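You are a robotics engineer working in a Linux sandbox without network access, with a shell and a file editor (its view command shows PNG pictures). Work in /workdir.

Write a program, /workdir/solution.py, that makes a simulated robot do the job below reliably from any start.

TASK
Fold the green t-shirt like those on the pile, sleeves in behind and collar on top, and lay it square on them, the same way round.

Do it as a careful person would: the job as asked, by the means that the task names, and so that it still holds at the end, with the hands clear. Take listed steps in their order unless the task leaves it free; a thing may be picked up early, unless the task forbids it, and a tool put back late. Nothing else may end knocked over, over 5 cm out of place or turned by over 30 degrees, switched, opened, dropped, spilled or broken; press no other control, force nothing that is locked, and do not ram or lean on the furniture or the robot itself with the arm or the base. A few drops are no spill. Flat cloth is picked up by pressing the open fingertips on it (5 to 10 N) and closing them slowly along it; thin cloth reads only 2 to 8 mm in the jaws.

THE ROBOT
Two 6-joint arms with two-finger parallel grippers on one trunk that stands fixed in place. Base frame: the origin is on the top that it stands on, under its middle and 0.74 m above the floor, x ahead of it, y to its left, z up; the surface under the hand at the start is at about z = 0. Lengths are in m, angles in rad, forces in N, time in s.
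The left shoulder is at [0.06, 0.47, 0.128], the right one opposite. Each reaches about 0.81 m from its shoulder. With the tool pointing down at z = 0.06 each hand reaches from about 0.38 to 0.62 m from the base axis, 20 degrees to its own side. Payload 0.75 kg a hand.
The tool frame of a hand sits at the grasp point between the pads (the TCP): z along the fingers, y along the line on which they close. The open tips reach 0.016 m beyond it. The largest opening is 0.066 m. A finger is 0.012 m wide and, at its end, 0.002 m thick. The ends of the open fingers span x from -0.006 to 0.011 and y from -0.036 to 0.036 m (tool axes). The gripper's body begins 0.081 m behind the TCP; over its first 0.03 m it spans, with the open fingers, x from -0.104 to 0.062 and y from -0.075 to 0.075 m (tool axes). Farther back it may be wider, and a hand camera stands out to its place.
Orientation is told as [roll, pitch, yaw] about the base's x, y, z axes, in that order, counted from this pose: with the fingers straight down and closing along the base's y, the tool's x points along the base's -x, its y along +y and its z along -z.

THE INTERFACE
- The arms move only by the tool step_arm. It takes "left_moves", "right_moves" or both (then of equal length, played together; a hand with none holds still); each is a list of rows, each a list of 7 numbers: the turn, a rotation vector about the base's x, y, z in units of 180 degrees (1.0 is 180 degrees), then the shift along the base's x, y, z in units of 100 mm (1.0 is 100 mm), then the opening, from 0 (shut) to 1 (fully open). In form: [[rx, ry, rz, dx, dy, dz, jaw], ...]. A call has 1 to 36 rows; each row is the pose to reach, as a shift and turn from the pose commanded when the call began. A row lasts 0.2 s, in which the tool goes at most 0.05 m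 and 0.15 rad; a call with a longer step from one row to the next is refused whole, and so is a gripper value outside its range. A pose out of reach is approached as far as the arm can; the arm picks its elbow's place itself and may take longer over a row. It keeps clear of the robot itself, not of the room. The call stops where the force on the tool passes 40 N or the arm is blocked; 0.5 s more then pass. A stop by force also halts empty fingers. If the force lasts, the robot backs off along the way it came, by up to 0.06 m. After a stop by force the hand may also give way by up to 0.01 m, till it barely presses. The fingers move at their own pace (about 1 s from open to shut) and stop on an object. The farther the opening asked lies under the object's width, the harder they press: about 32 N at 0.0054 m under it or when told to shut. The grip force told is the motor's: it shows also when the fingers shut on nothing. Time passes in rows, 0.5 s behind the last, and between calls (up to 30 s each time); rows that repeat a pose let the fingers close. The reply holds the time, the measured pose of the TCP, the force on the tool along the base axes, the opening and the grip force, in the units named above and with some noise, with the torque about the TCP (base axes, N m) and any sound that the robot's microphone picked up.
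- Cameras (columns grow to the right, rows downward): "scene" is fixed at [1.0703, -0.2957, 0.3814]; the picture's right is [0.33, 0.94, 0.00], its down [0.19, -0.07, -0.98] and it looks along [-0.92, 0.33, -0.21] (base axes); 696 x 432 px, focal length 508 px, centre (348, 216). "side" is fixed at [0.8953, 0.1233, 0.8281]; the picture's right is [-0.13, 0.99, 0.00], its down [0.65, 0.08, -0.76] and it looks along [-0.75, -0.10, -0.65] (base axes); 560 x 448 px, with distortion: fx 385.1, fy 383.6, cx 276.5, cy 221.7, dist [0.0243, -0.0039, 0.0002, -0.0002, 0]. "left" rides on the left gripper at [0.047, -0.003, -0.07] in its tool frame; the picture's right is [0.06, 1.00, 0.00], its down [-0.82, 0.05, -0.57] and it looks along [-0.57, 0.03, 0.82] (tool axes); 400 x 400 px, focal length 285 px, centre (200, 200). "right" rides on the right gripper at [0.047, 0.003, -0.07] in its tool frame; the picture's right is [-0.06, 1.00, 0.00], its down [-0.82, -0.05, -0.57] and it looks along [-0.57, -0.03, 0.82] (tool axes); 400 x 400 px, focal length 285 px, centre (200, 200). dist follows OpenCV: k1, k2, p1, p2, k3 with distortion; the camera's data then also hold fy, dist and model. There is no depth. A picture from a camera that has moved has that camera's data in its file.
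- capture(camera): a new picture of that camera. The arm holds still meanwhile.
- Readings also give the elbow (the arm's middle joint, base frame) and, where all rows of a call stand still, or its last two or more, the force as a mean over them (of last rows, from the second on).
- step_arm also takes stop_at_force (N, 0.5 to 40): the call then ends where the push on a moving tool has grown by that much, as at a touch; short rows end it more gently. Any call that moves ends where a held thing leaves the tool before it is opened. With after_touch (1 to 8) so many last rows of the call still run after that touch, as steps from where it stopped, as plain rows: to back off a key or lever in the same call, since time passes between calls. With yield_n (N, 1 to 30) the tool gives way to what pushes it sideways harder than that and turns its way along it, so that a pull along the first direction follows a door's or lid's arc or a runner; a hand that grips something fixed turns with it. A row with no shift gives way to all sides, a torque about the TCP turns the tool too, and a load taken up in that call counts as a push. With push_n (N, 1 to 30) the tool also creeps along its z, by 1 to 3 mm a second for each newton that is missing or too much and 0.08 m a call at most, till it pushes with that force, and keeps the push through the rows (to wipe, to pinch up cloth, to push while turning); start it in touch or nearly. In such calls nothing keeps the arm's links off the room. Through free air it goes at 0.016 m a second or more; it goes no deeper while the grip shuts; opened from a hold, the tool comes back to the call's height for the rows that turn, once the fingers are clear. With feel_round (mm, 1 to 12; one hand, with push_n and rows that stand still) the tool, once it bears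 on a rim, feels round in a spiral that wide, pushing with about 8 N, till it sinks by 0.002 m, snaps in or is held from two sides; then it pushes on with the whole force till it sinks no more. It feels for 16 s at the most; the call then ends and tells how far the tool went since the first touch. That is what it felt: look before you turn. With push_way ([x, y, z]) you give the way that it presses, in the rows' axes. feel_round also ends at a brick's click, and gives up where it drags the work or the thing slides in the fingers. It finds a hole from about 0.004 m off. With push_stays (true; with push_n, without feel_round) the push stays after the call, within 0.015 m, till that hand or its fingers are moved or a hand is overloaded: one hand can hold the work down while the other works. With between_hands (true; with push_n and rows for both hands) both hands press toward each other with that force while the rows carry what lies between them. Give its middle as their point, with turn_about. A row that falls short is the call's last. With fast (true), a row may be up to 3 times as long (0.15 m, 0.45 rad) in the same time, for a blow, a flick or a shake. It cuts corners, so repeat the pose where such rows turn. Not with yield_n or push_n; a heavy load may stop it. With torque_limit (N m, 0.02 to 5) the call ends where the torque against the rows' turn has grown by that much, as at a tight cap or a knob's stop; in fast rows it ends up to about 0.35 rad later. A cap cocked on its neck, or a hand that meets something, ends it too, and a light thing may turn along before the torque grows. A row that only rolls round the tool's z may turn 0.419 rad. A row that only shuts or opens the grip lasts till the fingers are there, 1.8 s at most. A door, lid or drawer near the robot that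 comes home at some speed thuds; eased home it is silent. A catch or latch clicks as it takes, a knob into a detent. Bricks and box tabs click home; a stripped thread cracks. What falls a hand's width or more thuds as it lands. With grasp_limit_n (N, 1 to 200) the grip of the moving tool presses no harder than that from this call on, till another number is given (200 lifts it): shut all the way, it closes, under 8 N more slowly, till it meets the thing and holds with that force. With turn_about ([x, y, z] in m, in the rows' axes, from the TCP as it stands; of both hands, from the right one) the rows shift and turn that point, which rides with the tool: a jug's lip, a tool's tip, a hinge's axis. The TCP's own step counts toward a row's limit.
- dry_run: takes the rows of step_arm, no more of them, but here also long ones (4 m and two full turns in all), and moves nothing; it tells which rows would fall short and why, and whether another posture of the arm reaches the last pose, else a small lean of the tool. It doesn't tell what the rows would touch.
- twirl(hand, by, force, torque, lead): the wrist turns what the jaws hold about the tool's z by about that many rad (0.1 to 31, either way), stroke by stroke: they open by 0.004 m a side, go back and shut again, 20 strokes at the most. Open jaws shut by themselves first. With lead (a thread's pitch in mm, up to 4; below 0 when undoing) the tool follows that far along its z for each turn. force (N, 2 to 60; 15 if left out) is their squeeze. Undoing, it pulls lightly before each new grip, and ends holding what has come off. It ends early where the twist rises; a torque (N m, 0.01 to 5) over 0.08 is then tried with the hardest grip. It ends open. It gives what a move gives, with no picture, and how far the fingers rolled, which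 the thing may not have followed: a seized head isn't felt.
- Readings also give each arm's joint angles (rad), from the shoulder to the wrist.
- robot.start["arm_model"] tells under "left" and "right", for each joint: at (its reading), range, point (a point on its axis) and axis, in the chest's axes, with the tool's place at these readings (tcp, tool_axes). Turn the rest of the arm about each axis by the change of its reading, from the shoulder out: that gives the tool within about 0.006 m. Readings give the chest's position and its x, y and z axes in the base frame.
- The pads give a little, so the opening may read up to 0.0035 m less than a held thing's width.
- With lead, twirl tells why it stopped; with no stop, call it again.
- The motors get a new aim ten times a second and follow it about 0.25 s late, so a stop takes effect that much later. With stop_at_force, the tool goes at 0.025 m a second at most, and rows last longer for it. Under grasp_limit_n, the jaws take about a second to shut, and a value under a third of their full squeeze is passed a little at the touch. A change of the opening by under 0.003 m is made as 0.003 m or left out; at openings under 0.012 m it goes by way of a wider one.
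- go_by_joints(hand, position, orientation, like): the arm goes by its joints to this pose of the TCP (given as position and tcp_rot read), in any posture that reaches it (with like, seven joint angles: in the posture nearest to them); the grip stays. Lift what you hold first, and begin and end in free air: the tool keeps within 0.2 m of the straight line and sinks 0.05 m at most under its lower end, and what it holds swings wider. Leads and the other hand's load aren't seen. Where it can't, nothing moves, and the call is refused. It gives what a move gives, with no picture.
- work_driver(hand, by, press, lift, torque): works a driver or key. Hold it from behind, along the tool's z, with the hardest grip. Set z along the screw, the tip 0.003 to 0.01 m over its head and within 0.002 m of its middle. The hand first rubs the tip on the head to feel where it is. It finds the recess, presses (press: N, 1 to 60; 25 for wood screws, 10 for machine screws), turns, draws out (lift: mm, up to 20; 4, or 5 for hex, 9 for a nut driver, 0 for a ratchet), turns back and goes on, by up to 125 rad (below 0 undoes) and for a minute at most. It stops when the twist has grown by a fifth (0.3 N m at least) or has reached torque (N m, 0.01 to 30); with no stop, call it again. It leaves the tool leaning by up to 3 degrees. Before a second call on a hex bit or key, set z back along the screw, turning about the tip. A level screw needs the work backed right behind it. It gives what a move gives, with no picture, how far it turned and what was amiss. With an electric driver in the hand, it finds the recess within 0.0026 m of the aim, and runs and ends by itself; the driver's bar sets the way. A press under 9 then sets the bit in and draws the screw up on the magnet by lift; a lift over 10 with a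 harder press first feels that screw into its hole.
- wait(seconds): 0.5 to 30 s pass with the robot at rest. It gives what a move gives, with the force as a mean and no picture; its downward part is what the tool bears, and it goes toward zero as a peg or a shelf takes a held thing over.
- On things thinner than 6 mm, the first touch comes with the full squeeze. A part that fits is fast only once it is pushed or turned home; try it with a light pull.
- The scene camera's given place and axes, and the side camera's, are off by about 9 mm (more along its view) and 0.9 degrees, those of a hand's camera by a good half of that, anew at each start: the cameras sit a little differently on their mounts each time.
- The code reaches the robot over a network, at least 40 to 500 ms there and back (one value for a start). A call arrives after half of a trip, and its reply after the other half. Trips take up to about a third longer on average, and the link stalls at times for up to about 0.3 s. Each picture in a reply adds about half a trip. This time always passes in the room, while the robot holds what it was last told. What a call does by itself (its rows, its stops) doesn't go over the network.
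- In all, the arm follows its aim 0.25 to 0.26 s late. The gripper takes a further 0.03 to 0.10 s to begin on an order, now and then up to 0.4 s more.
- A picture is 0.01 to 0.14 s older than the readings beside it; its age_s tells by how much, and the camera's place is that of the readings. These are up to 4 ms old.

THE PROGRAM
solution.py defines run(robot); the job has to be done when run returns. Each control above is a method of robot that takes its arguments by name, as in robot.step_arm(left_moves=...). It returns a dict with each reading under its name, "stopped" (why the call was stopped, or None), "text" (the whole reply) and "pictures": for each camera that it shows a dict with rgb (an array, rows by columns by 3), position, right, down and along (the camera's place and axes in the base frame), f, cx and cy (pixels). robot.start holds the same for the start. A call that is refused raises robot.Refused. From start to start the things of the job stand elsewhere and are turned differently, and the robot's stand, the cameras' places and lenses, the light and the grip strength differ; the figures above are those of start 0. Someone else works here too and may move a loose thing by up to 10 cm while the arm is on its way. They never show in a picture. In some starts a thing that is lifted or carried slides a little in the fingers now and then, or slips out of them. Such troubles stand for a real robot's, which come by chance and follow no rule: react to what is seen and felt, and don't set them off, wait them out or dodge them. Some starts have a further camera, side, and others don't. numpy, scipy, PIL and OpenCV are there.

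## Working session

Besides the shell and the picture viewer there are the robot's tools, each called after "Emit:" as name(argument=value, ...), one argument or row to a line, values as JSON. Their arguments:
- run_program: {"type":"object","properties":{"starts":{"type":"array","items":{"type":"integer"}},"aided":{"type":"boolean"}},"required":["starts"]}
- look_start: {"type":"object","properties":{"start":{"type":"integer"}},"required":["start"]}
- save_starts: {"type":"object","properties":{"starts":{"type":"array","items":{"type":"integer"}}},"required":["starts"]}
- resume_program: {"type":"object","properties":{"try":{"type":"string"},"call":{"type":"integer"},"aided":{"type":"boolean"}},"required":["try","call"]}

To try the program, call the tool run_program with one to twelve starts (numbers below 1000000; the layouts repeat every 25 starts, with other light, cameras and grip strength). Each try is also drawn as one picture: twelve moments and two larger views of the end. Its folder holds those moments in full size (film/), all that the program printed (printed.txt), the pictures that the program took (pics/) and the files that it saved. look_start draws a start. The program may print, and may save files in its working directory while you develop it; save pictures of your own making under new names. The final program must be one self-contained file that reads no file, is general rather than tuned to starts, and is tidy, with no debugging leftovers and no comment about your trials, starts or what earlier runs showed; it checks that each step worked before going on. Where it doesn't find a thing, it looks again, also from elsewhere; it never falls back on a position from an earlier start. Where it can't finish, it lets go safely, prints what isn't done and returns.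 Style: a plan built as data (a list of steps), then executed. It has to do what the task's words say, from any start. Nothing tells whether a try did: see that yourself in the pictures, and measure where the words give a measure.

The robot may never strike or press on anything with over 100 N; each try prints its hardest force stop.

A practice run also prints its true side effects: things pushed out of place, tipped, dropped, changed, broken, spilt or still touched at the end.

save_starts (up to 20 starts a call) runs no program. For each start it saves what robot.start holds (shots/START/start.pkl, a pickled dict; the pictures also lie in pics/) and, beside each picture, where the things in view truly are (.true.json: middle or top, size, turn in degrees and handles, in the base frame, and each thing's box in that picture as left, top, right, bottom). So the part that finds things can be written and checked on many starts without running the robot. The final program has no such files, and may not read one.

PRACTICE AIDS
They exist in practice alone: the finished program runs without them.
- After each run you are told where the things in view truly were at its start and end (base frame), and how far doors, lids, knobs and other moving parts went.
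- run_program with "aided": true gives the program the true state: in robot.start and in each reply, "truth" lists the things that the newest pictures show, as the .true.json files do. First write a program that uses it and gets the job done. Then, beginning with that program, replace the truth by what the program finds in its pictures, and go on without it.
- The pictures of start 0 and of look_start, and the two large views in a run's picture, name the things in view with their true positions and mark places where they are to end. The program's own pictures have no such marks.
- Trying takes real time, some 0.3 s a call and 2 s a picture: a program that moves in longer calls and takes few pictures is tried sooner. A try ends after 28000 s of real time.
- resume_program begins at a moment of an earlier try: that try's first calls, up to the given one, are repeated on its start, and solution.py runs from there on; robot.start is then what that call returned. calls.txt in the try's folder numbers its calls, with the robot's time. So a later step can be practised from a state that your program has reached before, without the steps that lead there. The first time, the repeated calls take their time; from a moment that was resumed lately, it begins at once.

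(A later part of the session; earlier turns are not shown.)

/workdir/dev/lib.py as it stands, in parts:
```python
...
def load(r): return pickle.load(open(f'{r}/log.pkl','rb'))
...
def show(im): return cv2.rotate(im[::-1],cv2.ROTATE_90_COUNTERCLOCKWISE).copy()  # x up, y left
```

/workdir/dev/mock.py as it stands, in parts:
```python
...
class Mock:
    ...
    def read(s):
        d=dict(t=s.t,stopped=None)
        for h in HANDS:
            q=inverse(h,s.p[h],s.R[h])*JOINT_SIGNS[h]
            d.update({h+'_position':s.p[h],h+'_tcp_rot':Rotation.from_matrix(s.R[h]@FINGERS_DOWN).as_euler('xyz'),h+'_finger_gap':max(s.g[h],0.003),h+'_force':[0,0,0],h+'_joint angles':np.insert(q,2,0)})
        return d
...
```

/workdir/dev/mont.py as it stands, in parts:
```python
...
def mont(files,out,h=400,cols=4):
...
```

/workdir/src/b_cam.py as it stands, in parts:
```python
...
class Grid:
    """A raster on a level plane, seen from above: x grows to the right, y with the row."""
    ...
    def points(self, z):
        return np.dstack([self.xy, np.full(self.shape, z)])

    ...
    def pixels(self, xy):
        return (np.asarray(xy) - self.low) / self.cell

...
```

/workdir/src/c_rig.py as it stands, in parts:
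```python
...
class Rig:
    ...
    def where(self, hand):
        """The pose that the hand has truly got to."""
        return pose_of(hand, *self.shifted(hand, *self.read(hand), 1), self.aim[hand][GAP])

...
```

```bash
cd /workdir; cat dev/mock.py dev/mockrun.py dev/mock2.py dev/sv.py dev/rv.py dev/lib.py; head -c 600 dev/err.py; ls runs | tail -40
```

```text
exec(open('/workdir/dev/lib.py').read())
class Refused(Exception): pass
class Mock:
    Refused=Refused
    def __init__(s):
        s.p={h:home(h)[:3] for h in HANDS}; s.R={h:FINGERS_DOWN.copy() for h in HANDS}; s.g={h:0.066 for h in HANDS}; s.t=0; s.start=s.read(); s.log=[]
    def read(s):
        d=dict(t=s.t,stopped=None)
        for h in HANDS:
            q=inverse(h,s.p[h],s.R[h])*JOINT_SIGNS[h]
            d.update({h+'_position':s.p[h],h+'_tcp_rot':Rotation.from_matrix(s.R[h]@FINGERS_DOWN).as_euler('xyz'),h+'_finger_gap':max(s.g[h],0.003),h+'_force':[0,0,0],h+'_joint angles':np.insert(q,2,0)})
        return d
    def step_arm(s,fast=False,**k):
        n=0; P={}
        for h in HANDS:
            if h+'_moves' in k:
                r=np.array(k[h+'_moves']); n=len(r); assert n<=36
                p0,R0=s.p[h],s.R[h]; P[h]=[]
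                for row in r:
                    p=p0+row[3:6]/10; R=turn(row[:3]*math.pi)@R0
                    assert norm(p-s.p[h])<=0.05*(3 if fast else 1)+1e-6 and norm(turn_of(R@s.R[h].T))<=0.15*(3 if fast else 1)+1e-6,(norm(p-s.p[h]),norm(turn_of(R@s.R[h].T)))
                    q=inverse(h,p,R)
                    if not (np.all(q>JOINT_LOW-0.03) and np.all(q<JOINT_HIGH+0.03)) or norm(forward(h,q)[0]-p)>0.002: print('   LIMIT',h,p,q)
                    s.p[h],s.R[h],s.g[h]=p,R,row[6]*0.066
        s.t+=0.2*n+0.7
        if VERB: print(f'  t={s.t:.1f} n={n}',*[f'{h[0]} {pose_of(h,s.p[h],s.R[h],s.g[h])}' for h in P])
        return s.read()
    def capture(s,camera):
        if camera not in HANDS: return {}
        h=camera; return dict(pictures={h:dict(rgb=np.zeros((400,400,3),np.uint8),f=285,cx=200,cy=200,position=s.p[h],right=s.R[h][:,0],down=s.R[h][:,1],along=s.R[h][:,2])})
VERB=True
def foot(poly,place,bee=0):
    g=TABLE_GRID; P=place[:2]+np.array(poly)@axes_2d(place[2]); m=np.zeros(g.shape,np.uint8); cv2.fillPoly(m,[np.int32(np.round(g.pixels(P)))],1); m=m>0
    f=Footprint.__new__(Footprint); f.points=g.xy[m]; f.area=len(f.points)*g.cell**2; f.emblem_area=bee; f.found=f.whole=True; f.centre=f.points.mean(0); f.views=[]
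    f.outline=g.metres(max(cv2.findContours(np.uint8(m),cv2.RETR_EXTERNAL,cv2.CHAIN_APPROX_NONE)[0],key=len)[:,0]); return f
def sym(half): return half+[(u,-v) for u,v in half[::-1]]
FLAT=sym([(-0.01,0.02),(0,0.047),(-0.035,0.15),(-0.1,0.245),(-0.175,0.205),(-0.16,0.152),(-0.42,0.152)])
BUNCH=sym([(-0.01,0.02),(0,0.047),(-0.05,0.14),(-0.12,0.2),(-0.175,0.19),(-0.16,0.152),(-0.42,0.152)])
STRIP=sym([(-0.01,0.02),(0,0.047),(-0.015,0.095),(-0.42,0.095)])
PARCEL=sym([(0.112,0.095),(-0.112,0.095)])
import os,sys; os.chdir('/workdir/tmp')
src=open('/workdir/dev/mock.py').read().split('\n',1)[1]
exec(open('/workdir/solution.py').read()); exec(src); VERB=False
F=int(sys.argv[1]); HOME=np.array([0.407,0.483,3.16]) if F==2 else np.array([0.343,-0.433,0.02]); STATE=dict(pile=HOME)
def tour(rig): return []
def calibrate(v): return {h:np.zeros(12) for h in HANDS},500
def pilefoot(pl):
    f=foot(PARCEL,pl,0.003); f.emblem=(pl[:2]-0.03*towards(pl[2]))[None]; return f
_fp=first_push
def first_push(*a): STATE['pile']=_fp(*a); return STATE['pile']
_FP=Footprint
def scene():
    lay=JOB.lay; place=np.r_[lay.hem+0.41*lay.up,heading(lay.up)]; t=TAG[0]; STATE[t]=STATE.get(t,0)+1
    if t in('clear_lane',): return foot(PARCEL,np.r_[0.3,0,0.5])
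    if t=='spread_by_ends': return foot(sym([(0.1,0.02),(-0.1,0.22)]),np.r_[0.33,0,0.1])
    if t=='spread_again': return foot(FLAT,place,0.003)
    if t=='lay_by_hem': return foot(BUNCH,place) if STATE[t]>1 else foot(FLAT,np.r_[JOB.sideways.hem+0.41*JOB.sideways.up,heading(JOB.sideways.up)])
    if t in('pull_sleeves',): return foot(FLAT,place)
    if t.startswith('fold_') and t!='fold_in_half':
        STATE['f']=STATE.get('f',0)+1; return foot(FLAT if STATE['f']<3 else STRIP,place)
    return pilefoot(np.r_[lay.hem+0.09*lay.up,heading(-lay.up)])
def FP(views,z=0.006,colours=(GREEN,)):
    if ORANGE in colours or z>0.04: return pilefoot(STATE['pile']+[0.018*(TAG[0]=='see_stack'),0,0])
    return scene() if len(views)>1 else foot(PARCEL,np.r_[0.33,0,0.5])
class Footprint(_FP):
    def __new__(cls,*a,**k): return FP(*a,**k) if a else object.__new__(_FP)
run(Mock())
import os,sys; os.chdir('/workdir/tmp')
src=open('/workdir/dev/mock.py').read().split('\n',1)[1]
exec(open('/workdir/solution.py').read()); exec(src); VERB=False
ST=int(sys.argv[1]); F=int(sys.argv[2]); ERRS[ST]={h:[0]*12 for h in HANDS}
place=np.r_[0.17,0,3.14] if F==1 else np.r_[0.56,0,0.0]
def Footprint_(views,z=0.006):
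    side=1 if ST==3 else -1
    if TAG[0]=='': return foot(FLAT,place)
    a=(math.pi if F==1 else 0)
    return foot(sym([(-0.01,0.02),(0,0.047),(-0.035,0.15),(-0.1,0.245),(-0.175,0.205),(-0.16,0.152),(-0.215,0.152)]),np.r_[np.array([0.31,-0.03])+0.11*towards(a),a])
_FP=Footprint
class Footprint(_FP):
    def __new__(cls,*a,**k): return Footprint_(*a,**k) if a else object.__new__(_FP)
run(Mock())
exec(open('/workdir/dev/lib.py').read())
# ortho pictures of two-camera surveys with tags; args: run size start[:first_n[:last_n]]...
n=int(sys.argv[1]); size=int(sys.argv[2]); rows=[]
for a in sys.argv[3:]:
    a=[int(x) for x in a.split(':')]; a+=[0,9999][len(a)-1:]
    d=load(f'/workdir/runs/{n:03d}_start{a[0]}'); groups=[]
    for v in d['views'][d.get('skip',28):]:
        if groups and (v['n']-groups[-1][-1]['n']<=1 or v['tag']=='see_stack'==groups[-1][-1]['tag'] and len(groups[-1])==1): groups[-1].append(v)
        else: groups.append([v])
    for g in groups:
        if len(g)==2 and a[1]<=g[0]['n']<=a[2]:
            im,G=ortho([mkview(v) for v in g],Grid((0.04,-0.32),(0.68,0.32),0.0015),z=0.05 if g[0]['tag']=='see_stack' else 0.005); im=show(im)
            cv2.putText(im,f"{a[0]}:{g[1]['n']} {g[0]['tag'].replace('fold_','').replace('spread','sp')[:11]}",(5,28),0,1.0,(0,0,255),2); rows.append(im)
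mont(rows,'/workdir/tmp/a.jpg',size,1800//size)
exec(open('/workdir/dev/lib.py').read())
ims=[]; size=int(sys.argv[1])
for r in sys.argv[2:]:
    r=glob.glob(f'/workdir/runs/{int(r):03d}_*')[0]
    d=load(r); items=[]
    sc=[e['n'] for e in d['rec'] if e['call']=='capture' and e['args'].get('camera') in('scene','side')]
    fs=[f for f in sorted(glob.glob(f'{r}/pics/*.png'),key=lambda f:int(os.path.basename(f).split('_')[0])) if 'scene' in f or 'side' in f][-len(sc):] if sc else []
    for n,f in zip(sc,fs):
        im=cv2.imread(f); items.append((n,cv2.resize(im[0:432,80:620] if 'scene' in f else im[100:440,100:500],(400,400))))
    V=d['views']
    for a,b in zip(V,V[1:]):
        if b['n']-a['n']==1: items.append((b['n'],show(ortho([mkview(a),mkview(b)],Grid((0.04,-0.32),(0.68,0.32),0.0015),z=0.05 if b['tag']=='stack' else 0.008)[0])))
    for n,im in sorted(items,key=lambda x:x[0]): cv2.putText(im,str(n),(5,28),0,1.0,(0,0,255),2); ims.append(im)
mont(ims,'/workdir/tmp/a.jpg',size,1760//size)
import pickle,glob,sys,json,re,os
for f in sorted(glob.glob('/workdir/src/[a-y]_*.py')): exec(open(f).read())
sys.path.insert(0,'/workdir/dev'); from mont import mont
np.set_printoptions(precision=3,suppress=True,linewidth=220)
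def mkview(d,err=None):
    v=View.__new__(View); v.hand=d['hand']; v.joints=d['joints']; v.rgb=d['rgb']; v.focal=d['focal']; v.centre=d['centre']; v.mount=d['mount']; v.mount_axes=d['mount_axes']; v.truth=d['truth']; v.n=d['n']
    v.clear=np.full(v.rgb.shape[:2],255,np.uint8)
    for o in FINGER_OUTLINES: cv2.fillPoly(v.clear,[np.int32(np.array(o)*v.clear.shape[::-1])],0)
    return v.correct(d['error'] if err is None else err[v.hand])
def load(r): return pickle.load(open(f'{r}/log.pkl','rb'))
def runs(n): return sorted(glob.glob(f'/workdir/runs/{n:03d}_*'),key=lambda r:int(re.findall(r'start(\d+)',r)[0]))
def stno(r): return int(re.findall(r'start(\d+)',r)[0])
PILES={0:(0.307,0.483,91),1:(0.307,0.483,91),2:(0.293,-0.383,-89),3:(0.307,0.483,91),4:(0.407,0.483,91),5:(0.407,0.483,91),6:(0.559,0.407,46),7:(0.343,-0.433,-89),9:(0.559,0.407,46),11:(0.407,0.483,91),13:(0.549,-0.417,-44),15:(0.549,-0.417,-44),22:(0.549,-0.417,-44),24:(0.559,0.407,46)}
def rect(x,y,a,w=0.189,l=0.229):
    return np.array([[-w,-l],[w,-l],[w,l],[-w,l]])/2@rot_z(math.radians(a))[:2,:2].T+[x,y]
def ortho(V,G=None,z=0.005,truth=True,flip=True):
    G=G or Grid((0.0,-0.42),(0.76,0.42),0.0015)
    acc=np.zeros(G.shape+(3,)); w=np.zeros(G.shape)
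    for v in V:
        c,s=G.warp(v,z); d=cv2.distanceTransform(np.uint8(s),cv2.DIST_L2,3).clip(0,60)**4
        d=d*np.where(c.max(-1)<25,0.01,1)
        acc+=c*d[...,None]; w+=d
    im=(acc/np.maximum(w,1e-9)[...,None]).astype(np.uint8)[...,::-1].copy()
    t=[x for x in (V[-1].truth or []) if 'green' in x['name']]
    if t and truth:
        for k,p in enumerate(t[0]['own_corners']+[t[0]['neck']]):
            cv2.circle(im,np.int32(G.pixels(p[:2])),4,[(255,0,0),(255,128,0),(0,0,255),(255,0,255),(0,255,255)][k],-1)
    return im,G
def show(im): return cv2.rotate(im[::-1],cv2.ROTATE_90_COUNTERCLOCKWISE).copy()  # x up, y left
ERRS={94: {'left': [-0.01616, 0.00566, -0.00529, 0.06818, -0.0224, -0.02192, 0.00463, -0.00227, -0.00039, 0.00061, -0.00081, -0.00404], 'right': [-0.01811, 0.00037, 0.00461, 0.05989, -0.02317, 0.05231, 0.00423, 0.00136, 0.001, 0.00328, 0.00213, 0.00301]}, 9: {'left': [0.00405, 0.00144, 0.00063, 0.00413, 0.0307, 0.04278, 0.00449, -0.00404, 0.00123, -0.00056, -0.00065, -0.00274], 'right': [0.00228, -0.00185, 0.00255, 0.01881, -0.01643, -0.04102, 0.00629, 0.0037, -0.0026, 0.00038, 0.00811, -0.00218]}, 60: {'left': [-0.02724, -0.00143, -0.01755, 0.07871, 0.02319, -0.04689, -0.00241, 0.00062, -0.00017_start0
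017_start2
017_start25
017_start29
017_start31
017_start38
017_start4
017_start50
017_start54
017_start56
017_start57
017_start6
018_start14
018_start3
018_start33
018_start40
018_start41
018_start60
018_start62
018_start68
018_start9
018_start92
018_start94
018_start97
019_start14
019_start3
019_start33
019_start40
019_start41
019_start60
019_start62
019_start68
019_start9
019_start92
019_start94
019_start97
020_start94
021_start3
022_start94
023_start94
```

```bash
cd /workdir; python dev/rv.py 290 23; cat runs/023_start94/log.txt | cut -c1-260 | head -90
```

```text
L 0.39926934157478944 [0.203 0.01 ] [0.601 0.047]
{'right': array([ 0.425, -0.107]), 'left': array([0.399, 0.172])}
  #3 [7s t=307.5] rows=20 {'fast': True} | l [0.3876, 0.1714, 0.0606] F[-0.3, -0.2, 0.9] gap 0.039 | r [0.4231, -0.1116, 0.0623] F[0.8, 0.8, 1.4] gap 0.041
       off(mm) l [-4.  0.  4.] aim [ 0.399  0.172  0.055  0.    -0.     1.663  0.04 ] r [-2. -1.  6.] aim [ 0.425 -0.107  0.055 -0.     0.    -1.478  0.04 ]
  #4 [14s t=309.9] rows=3 {} | l [0.3897, 0.1724, 0.026] F[0.2, -0.4, 1.7] gap 0.039 | r [0.423, -0.1118, 0.0283] F[0.1, 0.2, 0.6] gap 0.041
       off(mm) l [-2.  1.  0.] aim [ 0.399  0.172  0.024  0.    -0.     1.663  0.04 ] r [-2. -1.  3.] aim [ 0.425 -0.107  0.024 -0.     0.    -1.478  0.04 ]
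  #5 [55s t=316.6] rows=5 {'push_n': 7} | l [0.3902, 0.17, 0.0204] F[0.8, -1.0, 8.6] gap 0.0042 | r [0.4235, -0.11, 0.0181] F[-2.4, -1.4, 8.4] gap 0.0029
       off(mm) l [-2. -2. -5.] aim [ 0.399  0.172  0.024  0.    -0.     1.663  0.   ] r [-1.  0. -8.] aim [ 0.425 -0.107  0.024 -0.     0.    -1.478  0.   ]
  #7 [89s t=320.7] rows=13 {} | l [0.1618, 0.1176, 0.2327] F[2.5, -4.4, 0.8] gap 0.0041 | r [0.176, -0.1792, 0.2331] F[1.6, 3.7, 1.6] gap 0.0026
       off(mm) l [ 1. -1. -9.] aim [0.17  0.115 0.24  0.    0.    1.562 0.   ] r [ 1.  1. -9.] aim [ 0.17  -0.175  0.24   0.     0.    -1.578  0.   ]
  #9 [130s t=324.4] rows=11 {} | l [0.4146, 0.1135, 0.0259] F[-5.7, 3.1, 2.4] gap 0.0043 | r [0.4193, -0.1838, 0.0189] F[-5.3, -2.4, 1.5] gap 0.0028
       off(mm) l [-5.  0. -6.] aim [ 0.425  0.115  0.025 -0.4   -0.     1.562  0.   ] r [-4. -4. -7.] aim [ 0.425 -0.175  0.025 -0.4   -0.    -1.578  0.   ]
  #11 [145s t=326.4] rows=1 {} | l [0.4111, 0.1126, 0.0299] F[-6.0, 4.0, 13.9] gap 0.0316 | r [0.4161, -0.1838, 0.0213] F[-9.3, -6.3, 11.1] gap 0.0317
       off(mm) l [-8. -1. -2.] aim [ 0.425  0.115  0.025 -0.4   -0.     1.562  0.035] r [-7. -4. -4.] aim [ 0.425 -0.175  0.025 -0.4   -0.    -1.578  0.035]
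  #12 [152s t=328.0] rows=3 {} | l [0.4512, 0.1167, 0.0389] F[-6.2, 4.5, 0.0] gap 0.0353 | r [0.4544, -0.1829, 0.0327] F[-6.0, -3.9, -0.7] gap 0.0348
       off(mm) l [-4.  3. -8.] aim [ 0.46   0.115  0.04  -0.37  -0.027  1.562  0.035] r [-4. -3. -8.] aim [ 0.46  -0.175  0.04  -0.4   -0.    -1.578  0.035]
  #13 [154s t=329.5] rows=3 {} | l [0.4526, 0.1182, 0.112] F[0.7, -0.5, -2.6] gap 0.0353 | r [0.457, -0.1807, 0.11] F[-1.1, -1.0, -1.6] gap 0.0348
       off(mm) l [ -2.   4. -24.] aim [ 0.46   0.115  0.13  -0.273 -0.113  1.562  0.035] r [ -1.  -2. -21.] aim [ 0.46  -0.175  0.13  -0.4   -0.    -1.578  0.035]
  #14 [158s t=334.3] rows=19 {'fast': True} | l [0.3416, 0.1564, 0.482] F[-0.6, -0.4, -1.9] gap 0.066 | r [0.3488, -0.1639, 0.4792] F[0.6, 0.1, -2.3] gap 0.0659
       off(mm) l [ 7. -6. -3.] aim [ 0.343  0.163  0.487  0.527 -0.528 -3.714  0.066] r [ 6.  5. -8.] aim [ 0.343 -0.163  0.487  0.527  0.528  3.714  0.066]
   TRUTH [[0.222, 0.115, 0.002], [0.254, -0.187, 0.01], [0.3, -0.215, 0.001], [0.279, 0.133, 0.001]] [0.213, -0.031, 0.016] 0.48 0.035
HALF 0.2099548954451539 [ 0.21 -0.03] [ 0.42  -0.028] 0.31599999999999995
{'left': array([0.402, 0.064]), 'right': array([0.246, 0.062])}
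  #17 [163s t=339.6] rows=16 {'fast': True} | l [0.3922, 0.0668, 0.0651] F[0.9, -0.9, 0.7] gap 0.05 | r [0.2444, 0.0565, 0.0637] F[-0.7, 1.0, 0.7] gap 0.0493
       off(mm) l [-4.  3.  7.] aim [ 0.404  0.064  0.055 -0.1   -0.001  0.01   0.05 ] r [-1. -3.  6.] aim [0.244 0.062 0.055 0.1   0.001 3.151 0.05 ]
  #18 [167s t=341.2] rows=3 {} | l [0.394, 0.0654, 0.032] F[-0.5, -0.2, 0.9] gap 0.05 | r [0.2435, 0.0575, 0.0306] F[1.1, 1.7, 2.1] gap 0.0493
       off(mm) l [-3.  2.  5.] aim [ 0.404  0.064  0.024 -0.1   -0.001  0.01   0.05 ] r [-2. -2.  4.] aim [0.244 0.062 0.024 0.1   0.001 3.151 0.05 ]
  #19 [217s t=347.9] rows=5 {'push_n': 7} | l [0.3939, 0.0638, 0.0246] F[2.8, -3.7, 8.5] gap 0.0079 | r [0.2476, 0.0586, 0.0218] F[0.9, 4.7, 9.1] gap 0.0074
       off(mm) l [-3. -0. -3.] aim [ 0.404  0.064  0.024 -0.1   -0.001  0.01   0.   ] r [ 3. -1. -5.] aim [0.244 0.062 0.024 0.1   0.001 3.151 0.   ]
  #21 [245s t=351.4] rows=10 {} | l [0.3837, 0.0394, 0.3719] F[-5.3, 3.8, -3.6] gap 0.0067 | r [0.2377, 0.0388, 0.3611] F[1.2, -1.6, -2.3] gap 0.0069
       off(mm) l [-2. -2. -8.] aim [ 0.393  0.04   0.38   0.316 -0.538 -0.008  0.   ] r [ 10.   4. -20.] aim [0.227 0.04  0.38  0.278 0.542 3.138 0.   ]
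  #23 [262s t=354.7] rows=9 {} | l [0.3829, -0.1223, 0.1893] F[-5.0, 6.1, -0.8] gap 0.0067 | r [0.2335, -0.1294, 0.1949] F[3.6, 4.1, 1.4] gap 0.0069
       off(mm) l [ -7.  -0. -11.] aim [ 0.393 -0.125  0.2    0.271 -0.663 -0.008  0.   ] r [ 3.  0. -8.] aim [ 0.227 -0.125  0.2    0.1    0.     3.138  0.   ]
  #25 [282s t=358.1] rows=8 {} | l [0.383, -0.0188, 0.1216] F[-2.9, 3.1, -1.9] gap 0.0066 | r [0.2309, -0.0272, 0.1234] F[-0.3, -5.5, -1.6] gap 0.0069
       off(mm) l [-4. -0. -7.] aim [ 0.393 -0.02   0.125 -0.027 -0.208 -0.008  0.   ] r [ 1. -4. -5.] aim [ 0.227 -0.02   0.125  0.1   -0.1    3.138  0.   ]
  #27 [303s t=361.4] rows=9 {} | l [0.383, 0.0867, 0.0324] F[2.9, -3.7, 3.6] gap 0.0074 | r [0.2276, 0.0826, 0.0349] F[-0.4, -0.6, 1.3] gap 0.0069
       off(mm) l [-5. -2. -8.] aim [ 0.393  0.09   0.035 -0.1   -0.3   -0.008  0.   ] r [-0. -4. -4.] aim [ 0.227  0.09   0.035  0.174 -0.051  3.138  0.   ]
  #29 [316s t=363.5] rows=1 {} | l [0.385, 0.0907, 0.031] F[3.4, -1.2, -0.3] gap 0.0354 | r [0.2254, 0.0845, 0.0327] F[0.2, 2.2, 1.4] gap 0.0349
       off(mm) l [-3.  2. -9.] aim [ 0.393  0.09   0.035 -0.1   -0.3   -0.008  0.035] r [-2. -2. -7.] aim [ 0.227  0.09   0.035  0.174 -0.051  3.138  0.035]
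  #30 [326s t=365.1] rows=3 {} | l [0.3864, 0.1257, 0.0415] F[3.3, -2.2, -0.8] gap 0.0354 | r [0.2262, 0.1154, 0.0356] F[-0.9, -4.3, -1.0] gap 0.0349
       off(mm) l [ -2.   2. -13.] aim [ 0.393  0.125  0.05  -0.1   -0.3   -0.008  0.035] r [ -1.  -7. -18.] aim [0.227 0.125 0.05  0.223 0.122 3.138 0.035]
  #31 [333s t=366.6] rows=3 {} | l [0.3842, 0.1249, 0.1169] F[1.1, -0.3, -3.4] gap 0.0354 | r [0.2266, 0.1183, 0.1046] F[0.3, 1.7, -0.7] gap 0.0349
       off(mm) l [ -3.   2. -18.] aim [ 0.393  0.125  0.13  -0.1   -0.3   -0.008  0.035] r [ -1.  -3. -29.] aim [0.227 0.125 0.13  0.25  0.219 3.138 0.035]
  #32 [337s t=370.3] rows=14 {'fast': True} | l [0.3369, 0.161, 0.4881] F[-2.3, 3.3, -5.8] gap 0.0638 | r [0.3433, -0.1682, 0.4945] F[-3.2, -3.2, -6.7] gap 0.0638
       off(mm) l [ 3. -1.  3.] aim [ 0.343  0.163  0.487  0.527 -0.528 -3.714  0.066] r [0. 1. 8.] aim [ 0.343 -0.163  0.487  0.527  0.528  3.714  0.066]
   TRUTH [[0.194, 0.059, 0.011], [0.225, 0.032, 0.001], [0.32, 0.024, 0.001], [0.293, -0.027, 0.024]] [0.197, 0.028, 0.01] 0.27 0.051
PARCEL (array([ 0.298,  0.021, -3.229]), array([0.104, 0.091]), np.float64(0.005735579667843091))
Thu Dec 24 20:01:05 2026
```

View /workdir/tmp/a.jpg

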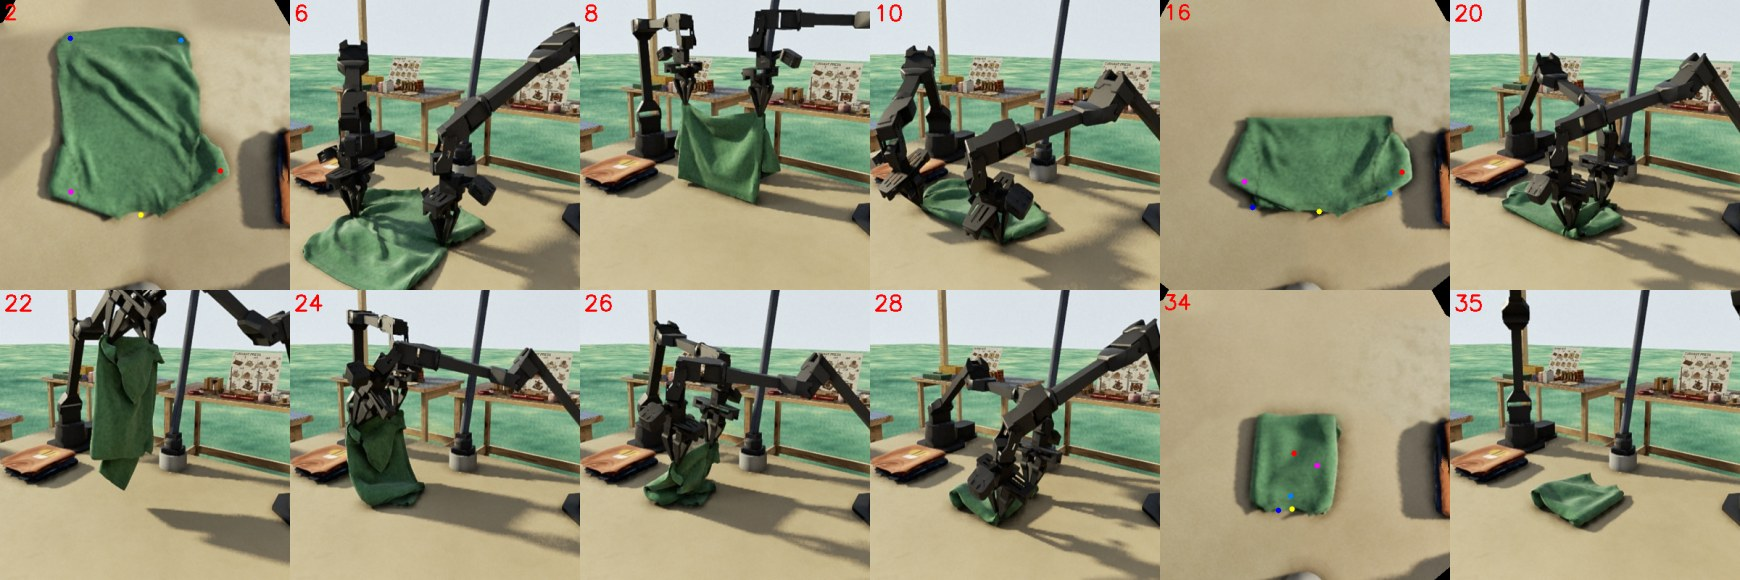

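View /workdir/start0/pics/000_side.png

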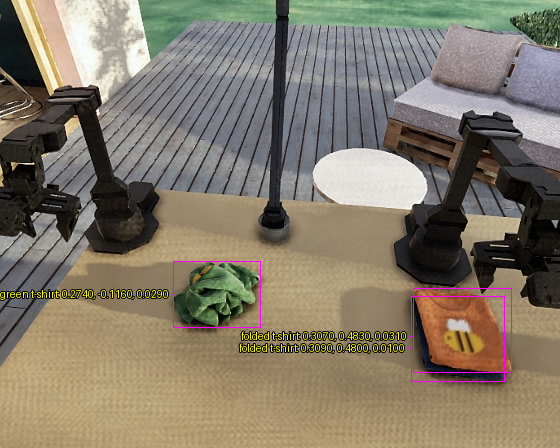

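```bash
cd /workdir; cat > dev/t18.py <<'E'
exec(open('/workdir/dev/lib.py').read())
G=Grid((-0.1,-0.8),(1.1,0.8),0.004); ims=[]
for s in range(25):
    d=pickle.load(open(f'/workdir/shots/{s}/start.pkl','rb')); p=d['pictures']['scene']
    R=np.column_stack([p[k] for k in('right','down','along')]); L=(G.points(0.0)-np.array(p['position']))@R
    uv=np.where(L[...,2:]>0.02,np.array([p['cx'],p['cy']])+p['f']*L[...,:2]/np.maximum(L[...,2:],0.02),-9).astype(np.float32)
    im=cv2.remap(np.asarray(p['rgb']),uv,None,cv2.INTER_LINEAR)[...,::-1].copy()
    for k in ('side','left','right'):
        if k not in d['pictures']: continue
        p=d['pictures'][k]; R=np.column_stack([p[k] for k in('right','down','along')]); L=(G.points(0.0)-np.array(p['position']))@R
        uv=np.where(L[...,2:]>0.02,np.array([p['cx'],p['cy']])+p['f']*L[...,:2]/np.maximum(L[...,2:],0.02),-9).astype(np.float32)
        i2=cv2.remap(np.asarray(p['rgb']),uv,None,cv2.INTER_LINEAR)[...,::-1]; m=(im.max(-1)==0) if k!='side' else i2.max(-1)>0; im[m]=i2[m]
    cv2.rectangle(im,np.int32(G.pixels((0.46,-0.115))),np.int32(G.pixels((0.67,0.115))),(0,0,255),1)
    im=show(im); cv2.putText(im,str(s),(5,28),0,1.0,(0,0,255),2); ims.append(cv2.copyMakeBorder(im,50,50,0,0,0))
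mont(ims,'/workdir/tmp/a.jpg',300,7)
E
python dev/t18.py
```

```text
(no output)
```

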